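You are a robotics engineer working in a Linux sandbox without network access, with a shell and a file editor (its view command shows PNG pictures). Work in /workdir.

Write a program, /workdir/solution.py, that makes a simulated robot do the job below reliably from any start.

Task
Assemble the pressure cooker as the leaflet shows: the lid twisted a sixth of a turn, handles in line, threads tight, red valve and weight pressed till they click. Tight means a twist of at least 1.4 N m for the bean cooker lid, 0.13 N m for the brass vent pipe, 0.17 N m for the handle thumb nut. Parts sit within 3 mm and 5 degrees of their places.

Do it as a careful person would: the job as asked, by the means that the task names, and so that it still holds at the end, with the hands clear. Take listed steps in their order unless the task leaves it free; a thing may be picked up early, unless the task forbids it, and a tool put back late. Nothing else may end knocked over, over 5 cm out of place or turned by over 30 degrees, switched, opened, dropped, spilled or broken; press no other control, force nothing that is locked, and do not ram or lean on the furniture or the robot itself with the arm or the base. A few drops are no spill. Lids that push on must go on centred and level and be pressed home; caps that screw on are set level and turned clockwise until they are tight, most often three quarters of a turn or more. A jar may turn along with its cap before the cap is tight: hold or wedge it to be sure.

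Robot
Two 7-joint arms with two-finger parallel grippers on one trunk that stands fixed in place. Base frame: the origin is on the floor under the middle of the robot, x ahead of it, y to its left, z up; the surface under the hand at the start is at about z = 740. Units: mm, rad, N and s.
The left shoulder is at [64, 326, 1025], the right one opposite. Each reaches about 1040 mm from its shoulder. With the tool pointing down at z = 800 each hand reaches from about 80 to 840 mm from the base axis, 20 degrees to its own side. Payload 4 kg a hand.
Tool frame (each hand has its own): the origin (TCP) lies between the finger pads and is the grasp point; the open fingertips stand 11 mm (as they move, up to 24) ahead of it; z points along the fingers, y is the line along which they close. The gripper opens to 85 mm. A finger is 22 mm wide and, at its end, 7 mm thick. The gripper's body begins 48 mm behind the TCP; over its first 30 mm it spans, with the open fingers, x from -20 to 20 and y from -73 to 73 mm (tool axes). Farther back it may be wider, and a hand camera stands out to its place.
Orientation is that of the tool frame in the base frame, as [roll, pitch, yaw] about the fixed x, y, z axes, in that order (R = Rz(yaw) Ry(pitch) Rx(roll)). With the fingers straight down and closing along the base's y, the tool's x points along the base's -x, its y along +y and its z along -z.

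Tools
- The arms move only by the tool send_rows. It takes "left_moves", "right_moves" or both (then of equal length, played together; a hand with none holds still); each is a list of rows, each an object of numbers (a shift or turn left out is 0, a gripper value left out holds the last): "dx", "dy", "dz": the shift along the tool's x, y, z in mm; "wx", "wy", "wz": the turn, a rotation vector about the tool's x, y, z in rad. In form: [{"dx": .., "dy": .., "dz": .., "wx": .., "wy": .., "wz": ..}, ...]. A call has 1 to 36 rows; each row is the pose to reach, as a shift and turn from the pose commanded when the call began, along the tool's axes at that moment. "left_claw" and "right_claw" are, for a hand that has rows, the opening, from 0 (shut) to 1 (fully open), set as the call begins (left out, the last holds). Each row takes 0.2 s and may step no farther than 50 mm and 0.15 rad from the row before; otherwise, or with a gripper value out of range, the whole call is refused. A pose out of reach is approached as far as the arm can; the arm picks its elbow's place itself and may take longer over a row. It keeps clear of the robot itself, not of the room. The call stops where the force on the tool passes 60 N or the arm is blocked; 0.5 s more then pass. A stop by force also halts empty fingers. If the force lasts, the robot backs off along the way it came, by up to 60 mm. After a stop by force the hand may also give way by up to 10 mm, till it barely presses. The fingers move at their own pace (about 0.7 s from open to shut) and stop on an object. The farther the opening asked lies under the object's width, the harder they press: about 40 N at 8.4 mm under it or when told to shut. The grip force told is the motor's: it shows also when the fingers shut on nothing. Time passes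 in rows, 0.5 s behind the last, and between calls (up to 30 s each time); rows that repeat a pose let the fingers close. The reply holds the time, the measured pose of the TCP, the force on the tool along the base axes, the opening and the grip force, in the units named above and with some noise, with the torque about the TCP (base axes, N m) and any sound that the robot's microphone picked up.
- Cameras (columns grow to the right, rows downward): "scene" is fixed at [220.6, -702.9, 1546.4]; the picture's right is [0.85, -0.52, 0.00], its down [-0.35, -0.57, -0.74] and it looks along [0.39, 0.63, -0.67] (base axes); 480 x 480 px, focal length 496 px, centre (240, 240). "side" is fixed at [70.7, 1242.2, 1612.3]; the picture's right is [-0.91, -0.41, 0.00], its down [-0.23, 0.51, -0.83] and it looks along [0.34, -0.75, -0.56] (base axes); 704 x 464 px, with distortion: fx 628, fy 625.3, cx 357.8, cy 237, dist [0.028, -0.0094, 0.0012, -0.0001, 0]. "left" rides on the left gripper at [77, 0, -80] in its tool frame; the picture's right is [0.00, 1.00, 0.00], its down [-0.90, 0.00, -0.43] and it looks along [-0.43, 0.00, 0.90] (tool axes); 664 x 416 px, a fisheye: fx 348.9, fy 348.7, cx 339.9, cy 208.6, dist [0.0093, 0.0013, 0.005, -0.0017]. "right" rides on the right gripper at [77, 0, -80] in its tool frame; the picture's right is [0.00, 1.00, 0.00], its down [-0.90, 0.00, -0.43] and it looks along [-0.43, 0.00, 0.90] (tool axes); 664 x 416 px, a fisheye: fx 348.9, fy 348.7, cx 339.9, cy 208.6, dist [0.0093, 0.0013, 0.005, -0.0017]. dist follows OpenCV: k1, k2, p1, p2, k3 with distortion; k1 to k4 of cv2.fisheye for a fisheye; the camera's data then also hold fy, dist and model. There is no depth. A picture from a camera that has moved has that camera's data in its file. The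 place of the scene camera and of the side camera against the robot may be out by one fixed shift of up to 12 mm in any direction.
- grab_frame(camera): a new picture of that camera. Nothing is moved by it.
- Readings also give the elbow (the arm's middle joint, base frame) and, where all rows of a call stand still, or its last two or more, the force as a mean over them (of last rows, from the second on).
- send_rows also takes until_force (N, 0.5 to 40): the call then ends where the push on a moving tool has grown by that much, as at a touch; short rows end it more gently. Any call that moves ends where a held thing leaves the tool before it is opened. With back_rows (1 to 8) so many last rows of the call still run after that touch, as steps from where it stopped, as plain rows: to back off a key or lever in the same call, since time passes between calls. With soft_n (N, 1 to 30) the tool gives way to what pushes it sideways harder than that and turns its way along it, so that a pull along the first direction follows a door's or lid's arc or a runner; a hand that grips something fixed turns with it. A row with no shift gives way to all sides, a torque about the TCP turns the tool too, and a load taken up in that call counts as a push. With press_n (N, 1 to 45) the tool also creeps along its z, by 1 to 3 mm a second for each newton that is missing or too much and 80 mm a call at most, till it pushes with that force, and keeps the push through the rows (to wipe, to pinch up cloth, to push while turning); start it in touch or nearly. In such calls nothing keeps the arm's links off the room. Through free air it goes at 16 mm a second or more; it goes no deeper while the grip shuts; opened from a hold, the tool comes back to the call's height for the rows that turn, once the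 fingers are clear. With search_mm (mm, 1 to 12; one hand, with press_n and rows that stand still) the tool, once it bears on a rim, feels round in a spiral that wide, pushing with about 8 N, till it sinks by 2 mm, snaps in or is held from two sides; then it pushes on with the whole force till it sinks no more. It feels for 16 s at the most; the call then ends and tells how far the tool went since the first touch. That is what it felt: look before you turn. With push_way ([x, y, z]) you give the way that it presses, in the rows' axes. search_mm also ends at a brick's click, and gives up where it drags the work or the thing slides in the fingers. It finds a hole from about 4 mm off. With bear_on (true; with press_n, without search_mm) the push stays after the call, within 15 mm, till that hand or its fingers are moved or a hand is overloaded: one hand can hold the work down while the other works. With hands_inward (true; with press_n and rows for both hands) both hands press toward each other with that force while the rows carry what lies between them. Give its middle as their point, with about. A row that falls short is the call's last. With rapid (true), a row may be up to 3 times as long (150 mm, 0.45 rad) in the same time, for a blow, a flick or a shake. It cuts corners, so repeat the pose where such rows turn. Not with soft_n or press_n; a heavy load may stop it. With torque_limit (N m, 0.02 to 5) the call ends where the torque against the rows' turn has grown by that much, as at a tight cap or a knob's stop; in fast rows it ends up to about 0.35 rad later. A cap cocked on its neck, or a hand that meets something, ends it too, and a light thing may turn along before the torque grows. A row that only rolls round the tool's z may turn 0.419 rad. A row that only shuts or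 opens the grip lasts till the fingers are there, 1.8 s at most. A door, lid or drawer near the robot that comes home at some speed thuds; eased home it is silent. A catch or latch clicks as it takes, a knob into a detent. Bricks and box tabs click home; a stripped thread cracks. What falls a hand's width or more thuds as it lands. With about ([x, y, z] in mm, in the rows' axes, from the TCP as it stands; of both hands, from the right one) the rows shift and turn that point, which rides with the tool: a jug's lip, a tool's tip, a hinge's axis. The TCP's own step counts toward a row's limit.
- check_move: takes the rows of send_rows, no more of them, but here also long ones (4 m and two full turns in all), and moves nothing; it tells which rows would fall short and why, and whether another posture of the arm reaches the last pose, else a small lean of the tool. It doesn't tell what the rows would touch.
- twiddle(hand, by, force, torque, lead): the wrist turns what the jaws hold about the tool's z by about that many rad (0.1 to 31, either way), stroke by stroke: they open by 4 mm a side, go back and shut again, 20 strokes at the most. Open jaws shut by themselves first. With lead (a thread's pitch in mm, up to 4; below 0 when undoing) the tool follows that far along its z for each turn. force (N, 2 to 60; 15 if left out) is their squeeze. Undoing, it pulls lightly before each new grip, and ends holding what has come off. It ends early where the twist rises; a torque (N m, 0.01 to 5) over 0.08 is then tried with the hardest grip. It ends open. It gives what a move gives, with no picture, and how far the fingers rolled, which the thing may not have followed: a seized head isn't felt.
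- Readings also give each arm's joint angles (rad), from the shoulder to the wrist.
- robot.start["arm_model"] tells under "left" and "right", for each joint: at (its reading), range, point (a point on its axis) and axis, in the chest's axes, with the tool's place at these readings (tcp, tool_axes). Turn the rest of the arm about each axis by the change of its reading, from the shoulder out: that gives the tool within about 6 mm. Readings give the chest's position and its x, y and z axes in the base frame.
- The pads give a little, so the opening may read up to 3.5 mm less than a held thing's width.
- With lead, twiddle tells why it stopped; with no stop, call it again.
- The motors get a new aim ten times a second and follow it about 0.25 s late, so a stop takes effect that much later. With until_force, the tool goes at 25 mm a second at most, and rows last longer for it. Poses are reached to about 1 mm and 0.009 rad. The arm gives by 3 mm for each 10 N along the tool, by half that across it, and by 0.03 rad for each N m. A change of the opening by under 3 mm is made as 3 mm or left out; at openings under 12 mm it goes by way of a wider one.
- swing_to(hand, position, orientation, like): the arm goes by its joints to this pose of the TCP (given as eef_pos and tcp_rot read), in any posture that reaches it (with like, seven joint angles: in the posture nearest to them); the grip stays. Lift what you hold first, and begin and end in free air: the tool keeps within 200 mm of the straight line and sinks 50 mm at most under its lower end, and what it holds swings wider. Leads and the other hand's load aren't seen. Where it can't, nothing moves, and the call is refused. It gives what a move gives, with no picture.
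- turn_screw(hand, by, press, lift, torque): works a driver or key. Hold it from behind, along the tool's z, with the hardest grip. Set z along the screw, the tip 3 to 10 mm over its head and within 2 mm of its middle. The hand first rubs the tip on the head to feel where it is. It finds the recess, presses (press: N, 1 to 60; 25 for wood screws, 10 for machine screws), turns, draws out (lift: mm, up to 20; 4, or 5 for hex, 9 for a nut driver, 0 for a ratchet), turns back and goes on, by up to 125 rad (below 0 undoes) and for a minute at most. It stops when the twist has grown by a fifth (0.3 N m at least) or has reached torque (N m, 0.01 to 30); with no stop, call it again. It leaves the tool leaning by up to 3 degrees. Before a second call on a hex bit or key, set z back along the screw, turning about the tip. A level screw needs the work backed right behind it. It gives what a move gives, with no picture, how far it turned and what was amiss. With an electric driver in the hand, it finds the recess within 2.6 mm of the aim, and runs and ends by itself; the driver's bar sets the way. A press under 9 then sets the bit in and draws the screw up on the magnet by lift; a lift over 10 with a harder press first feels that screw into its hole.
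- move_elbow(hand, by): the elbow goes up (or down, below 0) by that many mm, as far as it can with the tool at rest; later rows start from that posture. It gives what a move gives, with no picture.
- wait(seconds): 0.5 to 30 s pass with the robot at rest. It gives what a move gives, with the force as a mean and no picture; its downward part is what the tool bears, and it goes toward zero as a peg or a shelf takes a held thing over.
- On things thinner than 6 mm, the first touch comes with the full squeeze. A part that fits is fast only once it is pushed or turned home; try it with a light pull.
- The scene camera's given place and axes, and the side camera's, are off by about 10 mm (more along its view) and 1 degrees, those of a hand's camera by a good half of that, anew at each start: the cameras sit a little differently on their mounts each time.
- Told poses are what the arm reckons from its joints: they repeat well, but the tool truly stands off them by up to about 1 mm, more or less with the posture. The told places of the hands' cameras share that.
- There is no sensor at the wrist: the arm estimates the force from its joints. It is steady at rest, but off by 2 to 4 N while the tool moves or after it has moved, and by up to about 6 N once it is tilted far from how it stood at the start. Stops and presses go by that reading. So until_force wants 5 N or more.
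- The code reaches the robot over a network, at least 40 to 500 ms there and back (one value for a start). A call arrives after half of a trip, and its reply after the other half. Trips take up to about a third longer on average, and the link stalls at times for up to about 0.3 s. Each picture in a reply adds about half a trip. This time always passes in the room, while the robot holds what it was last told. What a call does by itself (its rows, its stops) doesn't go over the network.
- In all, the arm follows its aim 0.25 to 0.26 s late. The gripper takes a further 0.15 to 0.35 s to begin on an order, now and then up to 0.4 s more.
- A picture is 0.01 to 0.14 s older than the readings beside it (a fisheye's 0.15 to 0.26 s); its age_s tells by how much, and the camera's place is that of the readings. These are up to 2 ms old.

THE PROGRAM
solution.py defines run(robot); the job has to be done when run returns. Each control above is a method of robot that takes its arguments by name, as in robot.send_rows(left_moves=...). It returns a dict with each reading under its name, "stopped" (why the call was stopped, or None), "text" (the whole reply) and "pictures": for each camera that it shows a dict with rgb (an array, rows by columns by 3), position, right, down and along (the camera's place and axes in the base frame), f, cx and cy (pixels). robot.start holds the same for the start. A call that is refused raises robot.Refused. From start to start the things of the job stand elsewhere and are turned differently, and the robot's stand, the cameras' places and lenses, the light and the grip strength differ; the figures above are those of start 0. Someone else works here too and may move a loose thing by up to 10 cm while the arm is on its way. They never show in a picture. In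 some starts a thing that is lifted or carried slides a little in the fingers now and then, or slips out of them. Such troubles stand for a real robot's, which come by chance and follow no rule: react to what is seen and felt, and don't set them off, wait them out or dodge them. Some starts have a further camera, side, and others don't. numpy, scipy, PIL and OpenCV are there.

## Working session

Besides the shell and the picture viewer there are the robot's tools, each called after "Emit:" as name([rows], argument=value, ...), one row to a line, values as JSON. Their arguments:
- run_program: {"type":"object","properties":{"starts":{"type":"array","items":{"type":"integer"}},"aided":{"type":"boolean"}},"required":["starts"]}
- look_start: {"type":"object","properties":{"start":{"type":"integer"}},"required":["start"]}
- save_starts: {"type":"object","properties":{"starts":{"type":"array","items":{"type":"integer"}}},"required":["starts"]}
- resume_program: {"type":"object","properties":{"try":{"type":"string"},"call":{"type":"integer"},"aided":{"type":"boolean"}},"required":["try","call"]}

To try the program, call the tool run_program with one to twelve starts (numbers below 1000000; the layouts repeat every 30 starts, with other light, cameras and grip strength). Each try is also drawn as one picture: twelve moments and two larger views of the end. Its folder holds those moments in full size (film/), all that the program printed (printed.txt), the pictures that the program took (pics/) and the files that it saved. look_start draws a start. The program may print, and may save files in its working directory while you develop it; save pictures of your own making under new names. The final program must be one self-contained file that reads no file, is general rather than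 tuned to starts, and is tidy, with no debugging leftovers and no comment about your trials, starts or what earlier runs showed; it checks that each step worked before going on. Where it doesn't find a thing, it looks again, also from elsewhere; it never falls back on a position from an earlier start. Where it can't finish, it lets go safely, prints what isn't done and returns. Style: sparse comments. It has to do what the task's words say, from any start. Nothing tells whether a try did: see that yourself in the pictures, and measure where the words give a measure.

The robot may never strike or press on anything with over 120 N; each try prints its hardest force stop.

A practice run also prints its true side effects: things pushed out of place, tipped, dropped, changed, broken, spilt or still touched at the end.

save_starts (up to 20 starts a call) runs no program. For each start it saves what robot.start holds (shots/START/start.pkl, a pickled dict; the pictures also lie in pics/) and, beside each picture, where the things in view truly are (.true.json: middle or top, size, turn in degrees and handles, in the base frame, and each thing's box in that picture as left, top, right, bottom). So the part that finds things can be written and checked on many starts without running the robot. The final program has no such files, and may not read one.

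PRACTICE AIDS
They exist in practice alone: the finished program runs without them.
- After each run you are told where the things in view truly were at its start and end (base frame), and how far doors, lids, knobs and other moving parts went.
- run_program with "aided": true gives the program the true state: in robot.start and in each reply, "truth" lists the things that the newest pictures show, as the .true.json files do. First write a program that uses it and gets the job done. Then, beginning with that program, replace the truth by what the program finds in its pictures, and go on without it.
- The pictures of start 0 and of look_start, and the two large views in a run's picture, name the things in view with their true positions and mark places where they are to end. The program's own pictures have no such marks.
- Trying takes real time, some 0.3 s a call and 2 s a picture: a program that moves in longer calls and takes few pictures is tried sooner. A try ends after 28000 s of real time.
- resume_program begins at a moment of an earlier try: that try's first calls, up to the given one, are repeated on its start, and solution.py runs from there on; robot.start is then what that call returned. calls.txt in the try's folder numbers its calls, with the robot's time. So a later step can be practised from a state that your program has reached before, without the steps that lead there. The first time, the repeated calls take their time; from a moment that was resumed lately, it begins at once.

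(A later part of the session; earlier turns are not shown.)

```bash
cd /workdir; cat dev/p1_geom.py dev/p2_shape.py dev/p4_models.py
```

```text
import collections
import functools
import itertools
import math
import re

import cv2
import numpy as np
from scipy import ndimage
from scipy.linalg import block_diag
from scipy.spatial import cKDTree
from scipy.spatial.transform import Rotation

UP = np.array([0.0, 0.0, 1.0])
DEG = math.pi / 180


def unit(v):
    v = np.asarray(v, float)
    return v / (np.linalg.norm(v, axis=-1, keepdims=True) + 1e-12)


def norm(v):
    return float(np.linalg.norm(v))


def wrap(a):
    return (a + math.pi) % (2 * math.pi) - math.pi


def way(yaw):
    return np.array([math.cos(yaw), math.sin(yaw), 0.0])


def heading(v):
    return math.atan2(v[1], v[0])


def at(p, z):
    return np.array([p[0], p[1], z], float)


def around(p, reach):
    return np.array([p[:2] - reach, p[:2] + reach])


def nearest(points, others):
    return cKDTree(others).query(points)[0].min() if len(others) else math.inf


def turn(vector):
    return Rotation.from_rotvec(np.asarray(vector, float)).as_matrix()


def turn_of(R):
    return Rotation.from_matrix(R).as_rotvec()


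def turn_onto(a, b):
    axis = np.cross(a, b)
    if norm(axis) < 1e-6:
        axis = np.cross(a, [1.0, 0.1, 0.0]) * 1e-6
    return turn(unit(axis) * math.atan2(norm(axis), np.dot(a, b)))


class Pose:
    def __init__(self, p=(0, 0, 0), R=None):
        self.p = np.array(p, float)
        self.R = np.eye(3) if R is None else np.array(R, float)

    def __call__(self, points):
        return np.asarray(points, float) @ self.R.T + self.p

    def __matmul__(self, other):
        return Pose(self(other.p), self.R @ other.R)

    def __add__(self, shift):
        return Pose(self.p + shift, self.R)

    def __sub__(self, shift):
        return Pose(self.p - shift, self.R)

    @property
    def inv(self):
        return Pose(-self.R.T @ self.p, self.R.T)

    @property
    def yaw(self):
        return heading(self.R[:, 0])

    @property
    def axis(self):
        return self.R[:, 2]

    @property
    def tilt(self):
        return math.acos(np.clip(self.R[2, 2], -1, 1))

    def turned(self, vector, about=None):
        about = self.p if about is None else about
        R = turn(vector)
        return Pose(about + R @ (self.p - about), R @ self.R)


def level(p, yaw=0.0):
    return Pose(p, turn(UP * yaw))


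# ---------------------------------------------------------------- shapes

def rounded(x0, x1, y0, y1, r0, r1):
    """A rectangle's outline with corners of radius r0 at x0 and r1 at x1."""
    corners = (x1 - r1, y1 - r1, r1), (x0 + r0, y1 - r0, r0), (x0 + r0, y0 + r0, r0), (x1 - r1, y0 + r1, r1)
    return [(x + r * math.cos(a), y + r * math.sin(a))
            for k, (x, y, r) in enumerate(corners) for a in (k + np.linspace(0, 1, 7 if r else 1)) * math.pi / 2]


def slab(outline, *heights):
    return [[(x, y, z) for x, y in outline] for z in heights]


class Shape:
    """Convex pieces, for hiding, and samples on their edges and painted faces, for matching."""

    def __init__(self, spacing=1.5):
        self.spacing, self.pieces, self.rows, self.faces = spacing, [], [], collections.defaultdict(list)

    def line(self, a, b, n1, n2, sharp=True):
        count = max(1, round(norm(b - a) / self.spacing))
        for s in (np.arange(count) + 0.5) / count:
            self.rows.append(np.r_[a + (b - a) * s, unit(b - a), n1, n2, sharp, norm(b - a) / count])

    def loft(self, rings, paint=None, edges=True):
        rings = np.array(rings, float)
        ahead = np.roll(rings, -1, 1)
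        sides = unit(np.cross(ahead[:-1] - rings[:-1], rings[1:] - rings[:-1]))
        top = unit(np.cross(rings[0] - rings[0, 0], ahead[0] - rings[0, 0]).sum(0))
        normals = np.r_[sides.reshape(-1, 3), [-top, top]]
        points = np.r_[rings[:-1].reshape(-1, 3), [rings[0, 0], rings[-1, 0]]]
        self.pieces.append((normals, (normals * points).sum(1), rings.reshape(-1, 3)))
        for k, i in np.ndindex(*rings.shape[:2]) if edges else ():
            below, above = sides[k - 1, i] if k else -top, sides[k, i] if k < len(sides) else top
            self.line(rings[k, i], ahead[k, i], below, above, below @ above < 0.85)
            if k < len(sides):
                self.line(rings[k, i], rings[k + 1, i], sides[k, i - 1], above, sides[k, i - 1] @ above < 0.6)
            if paint and k < len(sides):
                self.faces[paint].append(np.r_[(rings[k:k + 2, i] + ahead[k:k + 2, i]).mean(0) / 2, above])
            if paint and k in (0, len(sides)):
                self.faces[paint].append(np.r_[0.65 * rings[k, i] + 0.35 * rings[k].mean(0), top if k else -top])
        return self

    def outline(self, radius, z, x=0.0, count=None):
        count = count or int(np.clip(2 * math.pi * radius / self.spacing, 20, 120))
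        a = (np.arange(count) + 0.5) * 2 * math.pi / count
        return np.c_[np.cos(a), np.sin(a), 0 * a] * radius / math.cos(math.pi / count) + [x, 0, z]

    def round(self, profile, paint=None, x=0.0, count=20, edges=True):
        return self.loft([self.outline(r, z, x, count) for r, z in profile], paint, edges)

    def box(self, xs, ys, zs, paint=None, edges=True):
        return self.loft(slab(rounded(*sorted(xs), *sorted(ys), 0, 0), *zs), paint, edges)

    def circle(self, radius, z, x=0.0, facing=UP):
        ring = self.outline(radius, z, x)
        for a, b in zip(ring, np.roll(ring, -1, 0)):
            self.line(a, b, facing, facing)
        return self

    def band(self, radius, z, paint):
        self.faces[paint] += [np.r_[point, UP] for point in self.outline(radius, z)]
        return self

    def plus(self, other, place):
        both, rows = Shape(self.spacing), np.array(other.rows)
        rows[:, :12] = np.hstack([place(rows[:, :3])] + [rows[:, k:k + 3] @ place.R.T for k in (3, 6, 9)])
        both.pieces = self.pieces + [(n @ place.R.T, d + n @ place.R.T @ place.p, place(c)) for n, d, c in other.pieces]
        both.rows, both.faces = np.r_[self.rows, rows], self.faces
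        return both

    def hides(self, eye, points, grow=-0.2):
        hidden = np.zeros(len(points), bool)
        for normals, offsets, _ in self.pieces:
            inside = offsets + grow - points @ normals.T
            closing = (eye - points) @ normals.T
            t = inside / np.where(np.abs(closing) < 1e-9, 1e-9, closing)
            hidden |= np.where(closing < 0, t, 0).max(1, initial=0) < np.where(closing >= 0, t, 1).min(1, initial=1)
        return hidden

    def edges(self, eye):
        """The edges seen from a point: places, directions, lengths, and the way outward where they are outline."""
        rows = self.rows = np.asarray(self.rows)
        sight = unit(eye - rows[:, :3])
        a, b = (sight * rows[:, 6:9]).sum(1), (sight * rows[:, 9:12]).sum(1)
        outward = unit(rows[:, 6:9] * np.abs(b)[:, None] + rows[:, 9:12] * np.abs(a)[:, None]) * (a * b < 0)[:, None]
        keep = (a * b < 0) | ((rows[:, 12] > 0) & (np.minimum(a, b) > 0.12))
        keep[keep] = ~self.hides(eye, rows[keep, :3])
        return rows[keep, :3], rows[keep, 3:6], rows[keep, 13], outward[keep]

    def cloud(self):
        """Points all over the surface."""
        parts = [np.asarray(rows)[:, :3] for rows in (self.rows, *self.faces.values())]
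        for normals, offsets, corners in self.pieces:
            step = np.clip(np.ptp(corners, axis=0).max() / 12, 2.2, 4.5)
            lattice = np.array(list(itertools.product(*map(np.arange, corners.min(0) + 1, corners.max(0), [step] * 3))))
            depth = offsets - lattice @ normals.T
            i, k = np.nonzero((depth < 1.01 * step) & (depth.min(1) > 0)[:, None])
            skin = lattice[i] + normals[k] * depth[i, k, None]
            parts += [corners, skin[(skin @ normals.T - offsets).max(1) < 0.1]]
        points = np.concatenate(parts)
        return points[np.unique(np.round(points / self.spacing), axis=0, return_index=True)[1]]


# ---------------------------------------------------------------- the things (origin in the middle of the foot)

TABLE = 740.0
POT_TOP, POT_LEDGE, LID_Z = 123.0, 117.0, 116.0
BOSS_TOP, PLATE_TOP, STUD_X, PIN_X, SOCKET_X = 41.5, 35.8, 75.0, 135.0, -55.0
PEG = np.array([-55.0, 0.0, 18.0])
LEAFLET = (grid((144, 4), (205, 5)) + [152, 0]) @ [[0.45, 0, 0.893], [0, 1, 0]]

SHAPES = {
    "pot": Shape(4.0).circle(102.2, POT_TOP).circle(86.9, 116.1).band(94, POT_LEDGE, "steel")
    .loft(slab(rounded(112.3, 245.3, -14.3, 14.3, 4, 9), 85, 99)).round([(86, 0), (86, 105)], edges=False),
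    "lid": Shape(2.0).circle(106.8, 15.3).band(92, 20, "steel")
    .round([(105, 0), (105, 15), (80, 22.5), (50, 28.3), (10, 31.5)], count=24, edges=False)
    .round([(15.2, 33), (14.15, BOSS_TOP)], "steel", count=32).round([(3.6, BOSS_TOP), (3.6, 53)])
    .round([(10.3, 26), (10.3, 39.1)], "steel", SOCKET_X, 32).circle(5.67, 39.1, SOCKET_X)
    .box((52, 164.8), (-10.45, 10.45), (PLATE_TOP - 3, PLATE_TOP), "steel")
    .round([(2.55, PLATE_TOP), (2.55, 65.7)], x=STUD_X).round([(2.2, PLATE_TOP), (2.2, 46)], x=PIN_X),
    "ring": Shape(4.0).circle(98, 9.5).circle(87.9, 9.5).band(93, 9.5, "cream"),
    "board": Shape(3.0).box((-140, 140), (-35, 35), (0, 10), "wood").round([(8, 10), (8, 20)], x=-110)
    .circle(5, 20, -110).round([(3.3, 10), (3.3, 26)], x=PEG[0], edges=False),
    "handle": Shape(2.0).loft(slab(rounded(-16.7, 170, -14.9, 14.9, 7, 10), 0, 17.6), "black")
    .circle(3.3, 17.6).circle(3.3, 17.6, PIN_X - STUD_X),
    "weight": Shape().round([(13.4, 0), (13.4, 13.8)], "steel", count=36).circle(4.6, 0, facing=-UP)
    .round([(15.8, 13.8), (15.8, 27.5), (12.1, 31.9)], "black", count=36),
    "valve": Shape().round([(3, 0), (4.5, 2), (4.5, 7.4)], "red")
    .round([(8.75, 7.4), (8.75, 17.7), (7.3, 20.2)], "red", count=28),
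    "pipe": Shape().round([(9.5, 0), (9.5, 14)], "brass", count=6).circle(4, 0, facing=-UP)
    .round([(3.75, 14), (3.75, 33.5), (2, 36)], "brass", count=14),
    "washer": Shape().round([(11.2, 0), (11.2, 2.7)], "orange", count=32).circle(4.4, 2.7).circle(4.4, 0, facing=-UP),
    "nut": Shape().round([(12.2, 0), (12.2, 11.8)], "steel", count=32).circle(3, 11.8).circle(3, 0, facing=-UP),
}

# How a thing looks from above: a stadium of a radius and a straight half length, at a point of the thing,
# painted so far inward; the tilts in which it may lie, and the score from which on it counts as seen.
Kind = collections.namedtuple("Kind", "paint middle radius half wall tilts least")
ANY_TILT = (0, 22, 45, 68, 90, 112, 135, 158, 180)
KINDS = {
    "pot": Kind("steel", (0, 0, 122), 102, 0, 15, (), 0.25),
    "lid": Kind("steel", (0, 0, 15), 107, 0, 40, (), 0.15),
    "ring": Kind("cream", (0, 0, 9), 98, 0, 10, (), 0.3),
    "board": Kind("wood", (0, 0, 10), 35, 107, 35, (), 0.3),
    "handle": Kind("black", (76.5, 0, 14), 15, 79, 15, (), 0.3),
    "weight": Kind("black", (0, 0, 16), 15.5, 0, 16, ANY_TILT, 0.2),
    "valve": Kind("red", (0, 0, 10), 9, 0, 9, ANY_TILT, 0.3),
    "pipe": Kind("brass", (0, 0, 11), 10, 0, 10, ANY_TILT, 0.3),
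    "washer": Kind("orange", (0, 0, 1.4), 11.2, 0, 7, ANY_TILT[:5], 0.2),
    "nut": Kind("steel", (0, 0, 6), 12.2, 0, 9, ANY_TILT[:5], 0.25),
}
SMALL = [name for name, kind in KINDS.items() if kind.tilts]


def middle(name, pose):
    return pose(KINDS[name].middle)


# ---------------------------------------------------------------- searching

def stencil(kind, yaw, step):
    """Weights for the two edge channels and the paint of a chart."""
    span = np.arange(-int((kind.half + kind.radius + 10) / step), int((kind.half + kind.radius + 10) / step) + 1) * step
    z = (span + 1j * span[:, None]) * np.exp(-1j * yaw)
    off = z - np.clip(z.real, -kind.half, kind.half)
    d = np.abs(off) - kind.radius
    edge = np.exp(-0.5 * (d / 1.8) ** 2) + (kind.wall < kind.radius < 105) * np.exp(-0.5 * ((d + kind.wall) / 1.8) ** 2)
    edge = -edge / edge.sum() * np.exp(2j * (np.angle(off) + yaw))
    inside, outside = (d < 0) & (d > -kind.wall), (d > 2) & (d < 9)
    return np.dstack([edge.real, edge.imag, 0.5 * (inside / inside.sum() - outside / outside.sum())])


def sightings(kind, views, height, low, high, step=2.0):
    """Lays the views over each other on a level plane. Gives the best places for a kind: response, point, yaw."""
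    margin = kind.half + kind.radius + 10
    xs, ys = (np.arange(a - margin, b + margin, step) for a, b in zip(low, high))
    points = np.dstack([*np.meshgrid(xs, ys), np.full((len(ys), len(xs)), height)])
    chart, total = np.zeros(points.shape), np.zeros(points.shape[:2])
    for view in views:
        pixels = view.project(points)
        weight = view.sample(pixels, view.free) * view.within(pixels, 1) * unit(view.eye - points)[..., 2] ** 5
        chart += np.dstack([edge_field(view.sample(pixels), 0.8), view.paint(kind.paint, pixels)]) * weight[..., None]
        total += weight
    chart /= total[..., None] + 0.03
    best, yaws = np.full(total.shape, -1.0), np.zeros(total.shape)
    for yaw in np.arange(0, 180, 5 if kind.half else 180) * DEG:
        weights = stencil(kind, yaw, step)
        response = sum(cv2.filter2D(chart[..., k], -1, weights[..., k], borderType=cv2.BORDER_CONSTANT) for k in range(3))
        yaws[response > best] = yaw
        best = np.maximum(best, response)
    peaks = (best == ndimage.maximum_filter(best, 13)) & (best > 0.1)
    peaks &= ((points[..., :2] > low) & (points[..., :2] < high)).all(2)
    return list(zip(best[peaks], points[peaks], yaws[peaks]))


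def table_chart(views, glare=256):
    """Points on the table's plane, how many views show each, and how many as table. Glare counts as table too."""
    points = np.dstack([*np.meshgrid(np.arange(300, 1100, 4), np.arange(-800, 800, 4)), np.full((400, 200), TABLE)])
    shown, plain = np.zeros((2, *points.shape[:2]))
    for view in views:
        pixels = view.project(points)
        seen = (view.sample(pixels, view.free) > 0.9) & view.within(pixels)
        shown += seen
        plain += seen & ((view.paint("table", pixels) > 0.6) | (view.sample(pixels)[..., 1:].min(2) > glare))
    return points, shown, plain


def table_area(views, glare=256):
    """The corners of the table's near part."""
    points, _, plain = table_chart(views, glare)
    labels, _ = ndimage.label(ndimage.binary_opening((plain > 0) & (points[..., 0] < 900), iterations=3))
    sizes = np.bincount(labels.ravel())
    table = points[(sizes[labels] > 1500) & (labels > 0), :2]
    return np.array([table.min(0) - 4, table.max(0) + 4]) if len(table) else points[[0, -1], [0, -1], :2]


def leaflet_foot(views):
    """The pose of the leaflet, from where its foot cuts off the view of the table."""
    points, shown, plain = table_chart(views)
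    share, span, found = (plain + 0.05) / (shown + 0.1), np.arange(-260, 261, 4), []
    for yaw in np.arange(-40, 41, 2) * DEG:
        z = (span + 1j * span[:, None]) * np.exp(-1j * yaw)
        sheet = (np.abs(z.real - 20) < 20) & (np.abs(z.imag) < 210)
        border = (np.abs(z.real - 10) < 30) & (np.abs(z.imag) < 250) & ~sheet
        response = cv2.filter2D(share, -1, border / border.sum() - sheet / sheet.sum()) * (points[..., 0] > 700)
        found.append((response.max(), level(points.reshape(-1, 3)[response.argmax()], yaw)))
    return max(found, key=lambda t: t[0])[1]


def attitudes(kind):
    for tilt in np.array(kind.tilts) * DEG:
        count = round(20 * math.sin(tilt))
        for yaw in np.arange(count) * 2 * math.pi / count if count else np.array([0, 20, 40]) * DEG:
            yield turn(UP * yaw) @ turn([0, tilt, 0])


def best_views(views, point, count=3):
    views = [view for view in views if view.shows(point, 4.0)[0]]
    return sorted(views, key=lambda view: norm(view.eye - point) / unit(view.eye - point)[2])[:count]
```

```bash
cd /workdir; cat dev/p5_arm.py dev/p6_scene.py dev/p7_look.py
```

```text
# ---------------------------------------------------------------- the arms

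FACING_DOWN = np.diag([1.0, -1.0, -1.0])
ROW_KEYS = ("dx", "dy", "dz", "wx", "wy", "wz")


class Trouble(Exception):
    """A step did not work out."""


def hand(p, yaw, pitch=0.0):
    """A tool pose: fingers down, the camera toward yaw; with pitch the fingers lean that way, the camera on top."""
    return Pose(p, turn(UP * yaw) @ turn([0, -pitch, 0]) @ FACING_DOWN)


def row(shift=(0, 0, 0), vector=(0, 0, 0)):
    return dict(zip(ROW_KEYS, map(float, np.r_[shift, vector])))


class Arm:
    def __init__(self, link, name):
        self.link, self.name, self.side = link, name, 1 if name == "left" else -1
        start = link.robot.start
        model, chest = start["arm_model"][name], np.array(start["chest position"])
        self.zero, self.limits = np.array(model["at"]), np.array(model["range"])
        self.points, self.axes = np.array(model["point"]) + chest, unit(model["axis"])
        self.tip = Pose(np.array(model["tcp"]) + chest, Rotation.from_matrix(np.transpose(model["tool_axes"])).as_matrix())
        self.shoulder = at(self.points[0], self.points[1, 2])
        self.home = hand([430, self.side * 460, 1080], self.side * 0.3)
        self.mount, self.load, self.trimmed, self.aim = None, None, False, self.pose

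    def read(self, key):
        return np.array(self.link.readings[f"{self.name}_{key}"], float)

    @property
    def pose(self):
        return Pose(self.read("eef_pos"), Rotation.from_euler("xyz", self.read("tcp_rot")).as_matrix())

    @property
    def gap(self):
        return float(np.clip(self.read("finger_gap"), 0, 86))

    @property
    def force(self):
        return self.read("ft_force")

    def bearing(self, p):
        return heading(p[:2] - self.shoulder[:2])

    def span(self, p):
        return norm(p[:2] - self.shoulder[:2])

    def forward(self, joints):
        place, points, axes = Pose(), [], []
        for point, axis, R in zip(self.points, self.axes, turn(self.axes * (joints - self.zero)[:, None])):
            points.append(place(point))
            axes.append(place.R @ axis)
            place = place @ Pose(point - R @ point, R)
        return place @ self.tip, np.array(points), np.array(axes)

    def posture(self, pose):
        """Joint angles for a pose with the elbow on top, or None where the arm would be near a limit."""
        wrist = pose([0, 0, -309.5])
        reach, bearing = norm(wrist - self.shoulder), self.bearing(wrist)
        if not 270 < reach < 727:
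            return None
        upper, fore = 420.8, 314.3
        elbow = math.acos((reach ** 2 - upper ** 2 - fore ** 2) / (2 * upper * fore))
        lean = math.atan2(self.span(wrist), wrist[2] - self.shoulder[2])
        lean -= math.atan2(fore * math.sin(elbow), upper + fore * math.cos(elbow))
        forearm = turn(UP * bearing) @ turn([0, lean + elbow, 0])
        a, b, c = Rotation.from_matrix(forearm.T @ pose.R @ turn(UP * math.pi)).as_euler("ZYZ")
        if not 0.3 < b < 1.98 or abs(a) > 2.2 or abs(c) > 2.7:
            return None
        return np.array([-self.side * bearing, lean, 0, elbow, self.side * a, b, self.side * c])

    def reaches(self, *poses):
        return all(self.posture(pose) is not None for pose in poses)

    def send(self, rows, opening=None, **more):
        more[self.name + "_moves"] = rows
        if opening is not None:
            more[self.name + "_claw"] = float(np.clip(opening / 85, 0, 1))
        reply = self.link.call("send_rows", **more)
        last = [rows[-1][key] for key in ROW_KEYS]
        self.aim = self.aim @ Pose(last[:3], turn(last[3:]))
        if reply["stopped"] or "press_n" in more or "about" in more:
            self.aim = self.pose
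        elif norm(last[:3]) > 2 and rows[-1] == rows[-2:][0] and "until_force" not in more and norm(self.force) < 12:
            shift, twist = self.pose.p - self.aim.p, turn_of(self.pose.R @ self.aim.R.T)
            self.aim = (self.aim + shift * (0.9 if norm(last[:3]) > 45 or norm(shift) > 3 else 0.5)).turned(twist / 2)
        return reply

    def split(self, pose):
        """A pose's lean from straight down, and its yaw from the arm's bearing."""
        lean = turn_onto(-UP, pose.axis)
        return turn_of(lean), wrap(heading(lean.T @ pose.R[:, 0]) - self.bearing(pose.p))

    def strain(self, pose):
        lean, yaw = self.split(pose)
        return self.span(pose.p) / 40 + abs(yaw) + 12 * norm(lean)

    def route(self, start, goal, step, pivot=None):
        (lean0, yaw0), (lean1, yaw1) = self.split(start), self.split(goal)
        yaw0, yaw1 = yaw0 + self.bearing(start.p), yaw1 + self.bearing(goal.p)
        pivot = np.zeros(3) if pivot is None else pivot
        swing = abs(yaw1 - yaw0) + norm(lean1 - lean0)
        count = max(1, math.ceil(max((norm(goal.p - start.p) + swing * norm(pivot)) / step, swing / 0.13)))
        poses = []
        for s in np.arange(1, count + 1) / count:
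            R = turn(lean0 + s * (lean1 - lean0)) @ hand(UP, yaw0 + s * (yaw1 - yaw0)).R
            poses.append(Pose(start(pivot) + s * (goal(pivot) - start(pivot)) - R @ pivot, R))
        return poses

    def move(self, *goals, step=40.0, opening=None, settle=2, pivot=None, **more):
        """Moves through the goals in straight lines. Gives the reply of the last call."""
        poses, start = [], self.aim
        for goal in goals:
            poses += self.route(start, goal, step, pivot)
            start = goal
        for k in range(0, len(poses), 18):
            part = [self.aim.inv @ pose for pose in poses[k:k + 18]]
            rows = [row(pose.p, turn_of(pose.R)) for pose in part]
            reply = self.send(rows + rows[-1:] * (2 if poses[k + 18:] else settle), opening, **more)
            if reply["stopped"]:
                break
            if norm(self.pose.p - poses[k:k + 18][-1].p) > 10 + 0.03 * norm(part[-1].p):
                raise Trouble(f"the {self.name} arm fell short")
        return reply

    def go(self, *goals, **more):
        """A move through free air."""
        stopped = self.move(*goals, **more)["stopped"]
        if stopped:
            raise Trouble(f"the {self.name} arm was stopped: {stopped}")

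    def approach(self, goal):
        """Comes down to a goal in short moves, each of which corrects what the one before has missed."""
        for height in (9, 4.5, 0):
            self.go(goal + UP * height, step=15)

    def rest(self, rows=2, **more):
        return self.send([row()] * rows, **more)

    def jaws(self, opening):
        self.send([row()], opening)
        self.rest()
        return self.gap

    def swing(self, pose):
        self.link.call("swing_to", hand=self.name, position=pose.p.tolist(), like=self.posture(pose).tolist(),
                       orientation=Rotation.from_matrix(pose.R).as_euler("xyz").tolist())
        self.aim = pose

    def look(self):
        picture = self.link.call("grab_frame", camera=self.name)["pictures"][self.name]
        if self.mount is None:
            axes = Rotation.from_matrix(np.transpose([picture[k] for k in ("right", "down", "along")]))
            self.mount = self.pose.inv @ Pose(picture["position"], axes.as_matrix())
        return View(picture, self.pose, self.mount, self.gap, self.load)

    def calibrate(self):
        """Finds where the camera truly sits from its view of the fingers."""
        views = []
        for opening in (42, 85):
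            self.jaws(opening)
            views.append(self.look())
        tool = self.pose
        shifts = grid((14, 1), (14, 1), (24, 2)) @ views[0].camera.R.T
        guess = tool
        for _ in range(2):
            guess = scan(None, guess, views, shifts, 50)[1]
        found, score = fit(None, guess, views, (10, 10, 10, 0.006, 0.006, 0.006), (6, 4, 2.5, 2, 2))
        if score > 0.4:
            self.mount = found.inv @ tool @ self.mount
        return score > 0.4


class Link:
    def __init__(self, robot):
        self.robot, self.readings, self.clicked = robot, dict(robot.start), False

    def call(self, name, **arguments):
        try:
            reply = getattr(self.robot, name)(**arguments)
        except self.robot.Refused as refusal:
            raise Trouble(f"{name} was refused: {refusal}") from None
        self.readings.update(reply)
        self.clicked |= bool(re.search("heard:.*(snap|click)", reply.get("text", "")))
        return reply


# ---------------------------------------------------------------- where the things are

class Scene:
    def __init__(self):
        self.shapes, self.poses, self.joined = dict(SHAPES), {}, set()
        self.leaflet = level([2000, 0, TABLE])

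    def cloud(self, name):
        return self.poses[name](self.shapes[name].cloud)

    def points(self, but=None):
        return np.concatenate([self.leaflet(LEAFLET)] + [self.cloud(name) for name in self.poses if name != but])

    def attach(self, name, host):
        self.shapes[host] = self.shapes[host].plus(self.shapes[name], self.poses[host].inv @ self.poses.pop(name))
        self.joined.add(name)

    def covers(self, name, point):
        """The other things that are near enough to hide a part of this one."""
        reach = KINDS[name].radius + KINDS[name].half + 40
        return [(self.shapes[other], pose) for other, pose in self.poses.items()
                if other != name and np.linalg.norm((self.cloud(other) - point)[:, :2], axis=1).min() < reach]

    def burdens(self, name):
        """The small parts that lie on a large one."""
        outline = cKDTree(self.cloud(name)[:, :2])
        return [other for other in SMALL if other in self.poses and name not in SMALL
                and np.mean(outline.query(self.cloud(other)[:, :2])[0] < 3) > 0.2]

    def ground(self, name, point):
        """The height of what lies under a point."""
        below = self.points(name)
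        return below[(np.linalg.norm((below - point)[:, :2], axis=1) < 14) & (below[:, 2] < point[2]), 2].max(initial=TABLE)

    def rate(self, name, pose, views, slack=FLAT, spans=(8, 4, 2, 2)):
        """Fits a thing to the views. Gives its pose and a score from its edges, its paint and its support."""
        shape, kind = self.shapes[name], KINDS[name]
        pose, score = fit(shape, pose, views, slack, spans, self.covers(name, pose.p))
        share = 0.4 if kind.paint == "steel" else 0.7
        score *= 1 - share + share * painted(shape, pose, views)
        cloud = pose(shape.cloud[::3])
        if kind.tilts and abs(cloud[:, 2].min() - TABLE) > 2.5:
            near = self.points(name)
            if cloud[:, 2].min() < TABLE or nearest(cloud, near[np.abs(near - pose.p).max(1) < 60]) > 3.5:
                score *= 0.6
        return pose, score

    def match(self, name, point, yaw, views):
        """The best pose for a thing seen at a point, and its score."""
        shape, kind = self.shapes[name], KINDS[name]
        views = best_views(views, point) or ([] if kind.tilts else views)
        if not views:
            return Pose(point), 0.0
        if not kind.tilts:
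            yaws = [yaw, yaw + math.pi] if kind.half else [0] if name == "ring" else np.arange(0, 360, 4) * DEG
            poses = [level(point, yaw) @ Pose(-np.array(kind.middle)) for yaw in yaws]
            shifts = np.c_[grid((4, 2), (4, 2)), np.zeros(25)]
            tries = sorted((scan(shape, pose, views, shifts, 120) for pose in poses), key=lambda t: -t[0])
            tries = tries[:2 if kind.half else 1]
            return max((self.rate(name, pose, views) for _, pose in tries), key=lambda t: t[1])
        rests = np.unique(np.maximum(self.ground(name, point + UP * 25) - np.arange(0, 30, 4), TABLE))
        sight = np.mean([(view.eye - point) / (view.eye - point)[2] for view in views], 0)
        shifts = np.c_[grid((7.5, 1.5), (7.5, 1.5)), np.zeros(121)]
        shifts = (shifts + (rests - rests[0])[:, None, None] * sight).reshape(-1, 3)
        tries = []
        for R in attitudes(kind):
            pose = Pose(point - R @ kind.middle, R)
            response, pose = scan(shape, pose + sight * (rests[0] - pose(shape.cloud)[:, 2].min()), views, shifts, 40)
            tries.append((response, pose))
        tries.sort(key=lambda t: -t[0])
        plain = [t for t in tries if abs(t[1].axis[2]) > 0.999]
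        tries = tries[:6] + [t for t in plain if t[1].axis[2] > 0][:1] + [t for t in plain if t[1].axis[2] < 0][:1]
        return max((self.settle(name, pose, views) for _, pose in tries), key=lambda t: t[1])

    def settle(self, name, pose, views):
        """Fits a small part that may be tilted, and takes it as standing if that fits about as well."""
        pose, score = self.rate(name, pose, views, FREE, (4, 3, 2))
        if abs(pose.axis[2]) > 0.94:
            plumb = pose.turned(turn_of(turn_onto(pose.axis, UP * np.sign(pose.axis[2]))), middle(name, pose))
            plumb, plain = self.rate(name, plumb, views, (8, 8, 2, 1e-4, 1e-4, 0.3), (3, 2))
            if plain * 1.08 > score:
                return plumb, plain * 1.08
        return pose, score * (0.8 if len(KINDS[name].tilts) < 9 and abs(pose.axis[2]) < 0.6 else 1)

    def holds_still(self, name, pose, view, score):
        """Whether a later view shows a thing at its pose, or is too much hidden to tell."""
        shape = self.shapes[name]
        seen = seen_edges(shape, pose, view, self.covers(name, pose.p))[2].sum()
        return seen < 12 or self.rate(name, pose, [view], (1, 1, 0.1, 1e-4, 1e-4, 1e-3), (3, 2))[1] > 0.45 * score

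    def find(self, name, views, area, tries=5, height=None):
        """Searches an area for a thing. Gives the poses that it may have, with their scores, the best first."""
        kind, found = KINDS[name], []
        height = height or TABLE + (13 if kind.tilts else kind.middle[2])
        for _, point, yaw in sorted(sightings(kind, views, height, *area), key=lambda s: -s[0]):
            if len(found) < tries and not self.taken(name, point):
                found.append(self.match(name, point, yaw, views))
                if found[-1][1] > 1.7 * kind.least:
                    break
        return sorted(found, key=lambda t: -t[1])

    def taken(self, name, point):
        """Whether what shows at a point is some other thing."""
        for other, pose in self.poses.items():
            x, y, z = pose.inv(point) - KINDS[other].middle
            off = math.hypot(max(abs(x) - KINDS[other].half, 0), y, z * (other in SMALL))
            if name in SMALL and other not in (name, "ring", "board") and off < KINDS[other].radius and z < 15:
                return True
            if {name, other} == {"ring", "lid"} and off < 40:
                return True
        x, y, _ = self.leaflet.inv(point)
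        return x > 15 and abs(y) < 200


# ---------------------------------------------------------------- keeping clear

def hand_boxes(gap):
    """The hand as boxes that reach back without end: x from, x to, |y| from, |y| to, and z of the front."""
    tip, half = tip_reach(gap), gap / 2
    return np.array([(-11, 11, half, half + 7, tip), (-9, 9, half, half + 14, tip - 6),
                     (-20, 20, half, half + 29, tip - 38), (-20, 20, 0, 74, -47), (-57, 38, 0, 39, -85),
                     (38, 100, 0, 16, -83), (0, 80, 0, 53, -143), (-60, 60, 0, 60, -265)], float)


def clearance(tool, gap, points):
    """How near the hand comes to the points."""
    q, boxes = tool.inv(points), hand_boxes(gap)
    x, y, z = q[:, :1], np.abs(q[:, 1:2]), q[:, 2:]
    out = np.maximum.reduce([boxes[:, 0] - x, x - boxes[:, 1], boxes[:, 2] - y, y - boxes[:, 3], z - boxes[:, 4]])
    return float(out.min(initial=1e3))


def lowest(tool, gap):
    """The height of the hand's lowest point."""
    boxes, (a, b, c) = hand_boxes(gap), tool.R[2]
    heights = np.minimum(a * boxes[:, 0], a * boxes[:, 1]) - abs(b) * boxes[:, 3] + c * boxes[:, 4]
    heights[0] += 5.35 * (abs(a) + abs(c) - math.hypot(a, c))
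    return tool.p[2] + heights.min()


class Obstacles:
    def __init__(self, points):
        self.points, self.tree = points, cKDTree(points)

    def room(self, tool, gap, load=None, floor=TABLE):
        """How near a hand and its load come to the obstacles or the floor."""
        near = self.points[np.abs(self.points - tool([0, 0, -120]))[:, :2].max(1) < 210]
        room = min(clearance(tool, gap, near), lowest(tool, gap) - floor)
        if load:
            cloud = SHAPES[load.name].cloud
            cloud = (tool @ load.pose)(cloud[::len(cloud) // 300])
            room = min(room, cloud[:, 2].min() - floor, self.tree.query(cloud, distance_upper_bound=60)[0].min())
        return room


def leaning(arm, point, yaw, lean, distance):
    """A tool pose that points at a point from a distance, leaning away from the shoulder."""
    tool = hand(point + UP * distance, yaw)
    return tool.turned(np.cross(way(arm.bearing(point)), UP) * lean, point)


def raised(arm, pose, height):
    """The pose at no less than a height, drawn in as far as the arm needs."""
    pose = Pose(at(pose.p, max(height, pose.p[2])), pose.R)
    while norm(pose([0, 0, -309.5]) - arm.shoulder) > 722:
        pose -= way(arm.bearing(pose.p)) * 5
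    return pose


# ---------------------------------------------------------------- moving about and looking

SWEEP = {"left": ((640, 520), (480, 330), (640, 150)), "right": ((480, -60), (640, -240), (480, -400), (620, -560))}


class Lookout:
    def __init__(self, robot):
        self.link = Link(robot)
        self.left, self.right = self.arms = Arm(self.link, "left"), Arm(self.link, "right")
        self.scene, self.table, self.views = Scene(), None, []

    def travel(self, arm, goal, opening=None, alone=True):
        """Moves over the things to a pose in free air."""
        if alone:
            self.park(self.right if arm is self.left else self.left)
        obstacles, gap = Obstacles(self.scene.points()), max(arm.gap, opening or 0)
        for height in np.arange(min(arm.aim.p[2], goal.p[2]), 1085, 20):
            stops = raised(arm, arm.aim, height), raised(arm, goal, height)
            if all(obstacles.room(pose, gap, arm.load, TABLE + 20) > 20 for pose in [stops[0], *arm.route(*stops, 25)]):
                break
        arm.go(*stops, goal, opening=opening, step=30 if arm.load else 45)

    def park(self, arm):
        if norm(arm.aim.p - arm.home.p) > 5:
            self.travel(arm, arm.home, alone=False)
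            arm.swing(arm.home)

    def sweep(self, twist=0.0):
        """Looks over the whole table; with a twist, from other places."""
        views = {}
        for arm in self.arms:
            for x, y in SWEEP[arm.name]:
                pose = hand([x - 100 * abs(twist), y - 150 * twist, 1060], twist, 25 * DEG)
                self.travel(arm, pose, None if arm.load else 85)
                views[arm.look()] = arm
        return views

    def search(self, name, views):
        """The poses at which a thing may be seen on the table or, if it is small, on the lid."""
        scene, kind = self.scene, KINDS[name]
        area, on_pot = table_area(views, 245) + [[-12], [12]], TABLE + LID_Z + kind.middle[2]
        found = [] if name == "lid" and "pot" in scene.joined else scene.find(name, views, area)
        if name == "lid" and "ring" in scene.joined:
            found += scene.find(name, views, area, height=on_pot)
        if name == "washer" and "board" in scene.poses:
            pose, score = scene.match(name, scene.poses["board"](PEG), 0, views)
            found.append((pose, 2 * score))
        if name in SMALL and "pot" in scene.joined and "lid" in scene.poses:
            lid = scene.poses["lid"]
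            studs = lid([[x, 0, 45] for x in (0, SOCKET_X, STUD_X, PIN_X)])
            found += [t for t in scene.find(name, views, around(lid.p, 100), 4, lid.p[2] + 38)
                      if nearest([middle(name, t[0])], studs) > 16]
        return sorted((t for t in found if t[1] > 0.4 * kind.least), key=lambda t: -t[1])

    def survey(self):
        """Finds all things, and on the way how the cameras sit."""
        for arm in self.arms:
            arm.swing(arm.home)
        for arm in self.arms:
            if not (arm.calibrate() or arm.calibrate()):
                raise Trouble(f"the {arm.name} camera does not show the fingers")
        views = self.sweep()
        self.table, self.scene.leaflet = table_area(views), leaflet_foot(views)
        for name, kind in KINDS.items():
            for view, arm in views.items():
                view.camera = view.tool @ arm.mount
            found = self.search(name, list(views))
            sure = found and found[0][1] > max(1.2 * kind.least, 1.6 * max([t[1] for t in found[1:]], default=0))
            if sure:
                self.scene.poses[name] = found[0][0]
            if not sure or name in ("lid", "ring"):
                self.locate(name, {"lid": self.left, "ring": self.right}.get(name), leads=[t[0] for t in found])

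    def inspect(self, arm, point, distance):
        """Views a point from three sides."""
        obstacles, views = Obstacles(self.scene.points()), []
        yaws = np.array([-90, 0, 90]) * DEG * (1 if arm.split(arm.aim)[1] < 0 else -1)
        for yaw in yaws + arm.bearing(point):
            for extra, lean in itertools.product((0, 25, 55, 90, 130, 180), (0, 8, 16, 24, 32, 40)):
                pose = leaning(arm, point, yaw, lean * DEG, distance + extra)
                if arm.reaches(pose) and obstacles.room(pose, arm.gap if arm.load else 85, arm.load) > 21:
                    self.travel(arm, pose, None if arm.load else 85)
                    views.append(arm.look())
                    break
        return views

    def examine(self, name, guess, arm, spot):
        """Looks closely where a thing should be. Gives its pose or None, and other places where it may be."""
        scene, kind = self.scene, KINDS[name]
        scene.poses[name], cloud = guess, guess(scene.shapes[name].cloud)
        point, centre = middle(name, guess), (cloud.min(0) + cloud.max(0)) / 2
        arm = arm or min(self.arms, key=lambda a: a.span(point))
        if spot is not None:
            views = self.inspect(arm, guess(spot), 45)
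        else:
            views = self.inspect(arm, at(centre, point[2]), 70 if name in SMALL else 150)
        del scene.poses[name]
        if len(views) < 2:
            return None, []
        if name in SMALL:
            found = [scene.settle(name, guess, views), *scene.find(name, views, around(point, 18), 2, point[2])]
        else:
            found = [scene.rate(name, guess, views), scene.match(name, point, guess.yaw, views)]
        pose, score = max(found, key=lambda t: t[1])
        if score > kind.least and scene.holds_still(name, pose, views[-1], score):
            if not arm.trimmed and name in ("lid", "ring"):
                pose = fit(SHAPES[name], pose, views, FLAT, (6, 4, 2, 2), lean=0.005)[0]
                arm.mount, arm.trimmed = views[0].tool.inv @ views[0].camera, True
            self.views = views
            return pose, []
        found = scene.find(name, views[-2:], around(point, 130), 4, None if name in SMALL else point[2])
        return None, [pose for pose, score in found if score > 0.6 * kind.least]

    def locate(self, name, arm=None, spot=None, leads=None):
        """Finds a thing exactly: where it was, else near there, else anywhere on the table."""
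        leads = leads or [pose for other, pose in self.scene.poses.items() if other == name]
        for twist in (0.45, -0.45, None):
            tried = []
            while leads and len(tried) < 6:
                tried.append(leads.pop(0))
                pose, more = self.examine(name, tried[-1], arm, spot)
                if pose:
                    self.scene.poses[name] = pose
                    return pose
                leads = [p for p in more if sum(norm(p.p - t.p) < 12 for t in tried) < 2][:2] + leads
            if twist:
                leads = [pose for pose, _ in self.search(name, list(self.sweep(twist)))]
                arm = arm if arm and arm.load else None
        raise Trouble(f"the {name} was not found")
```

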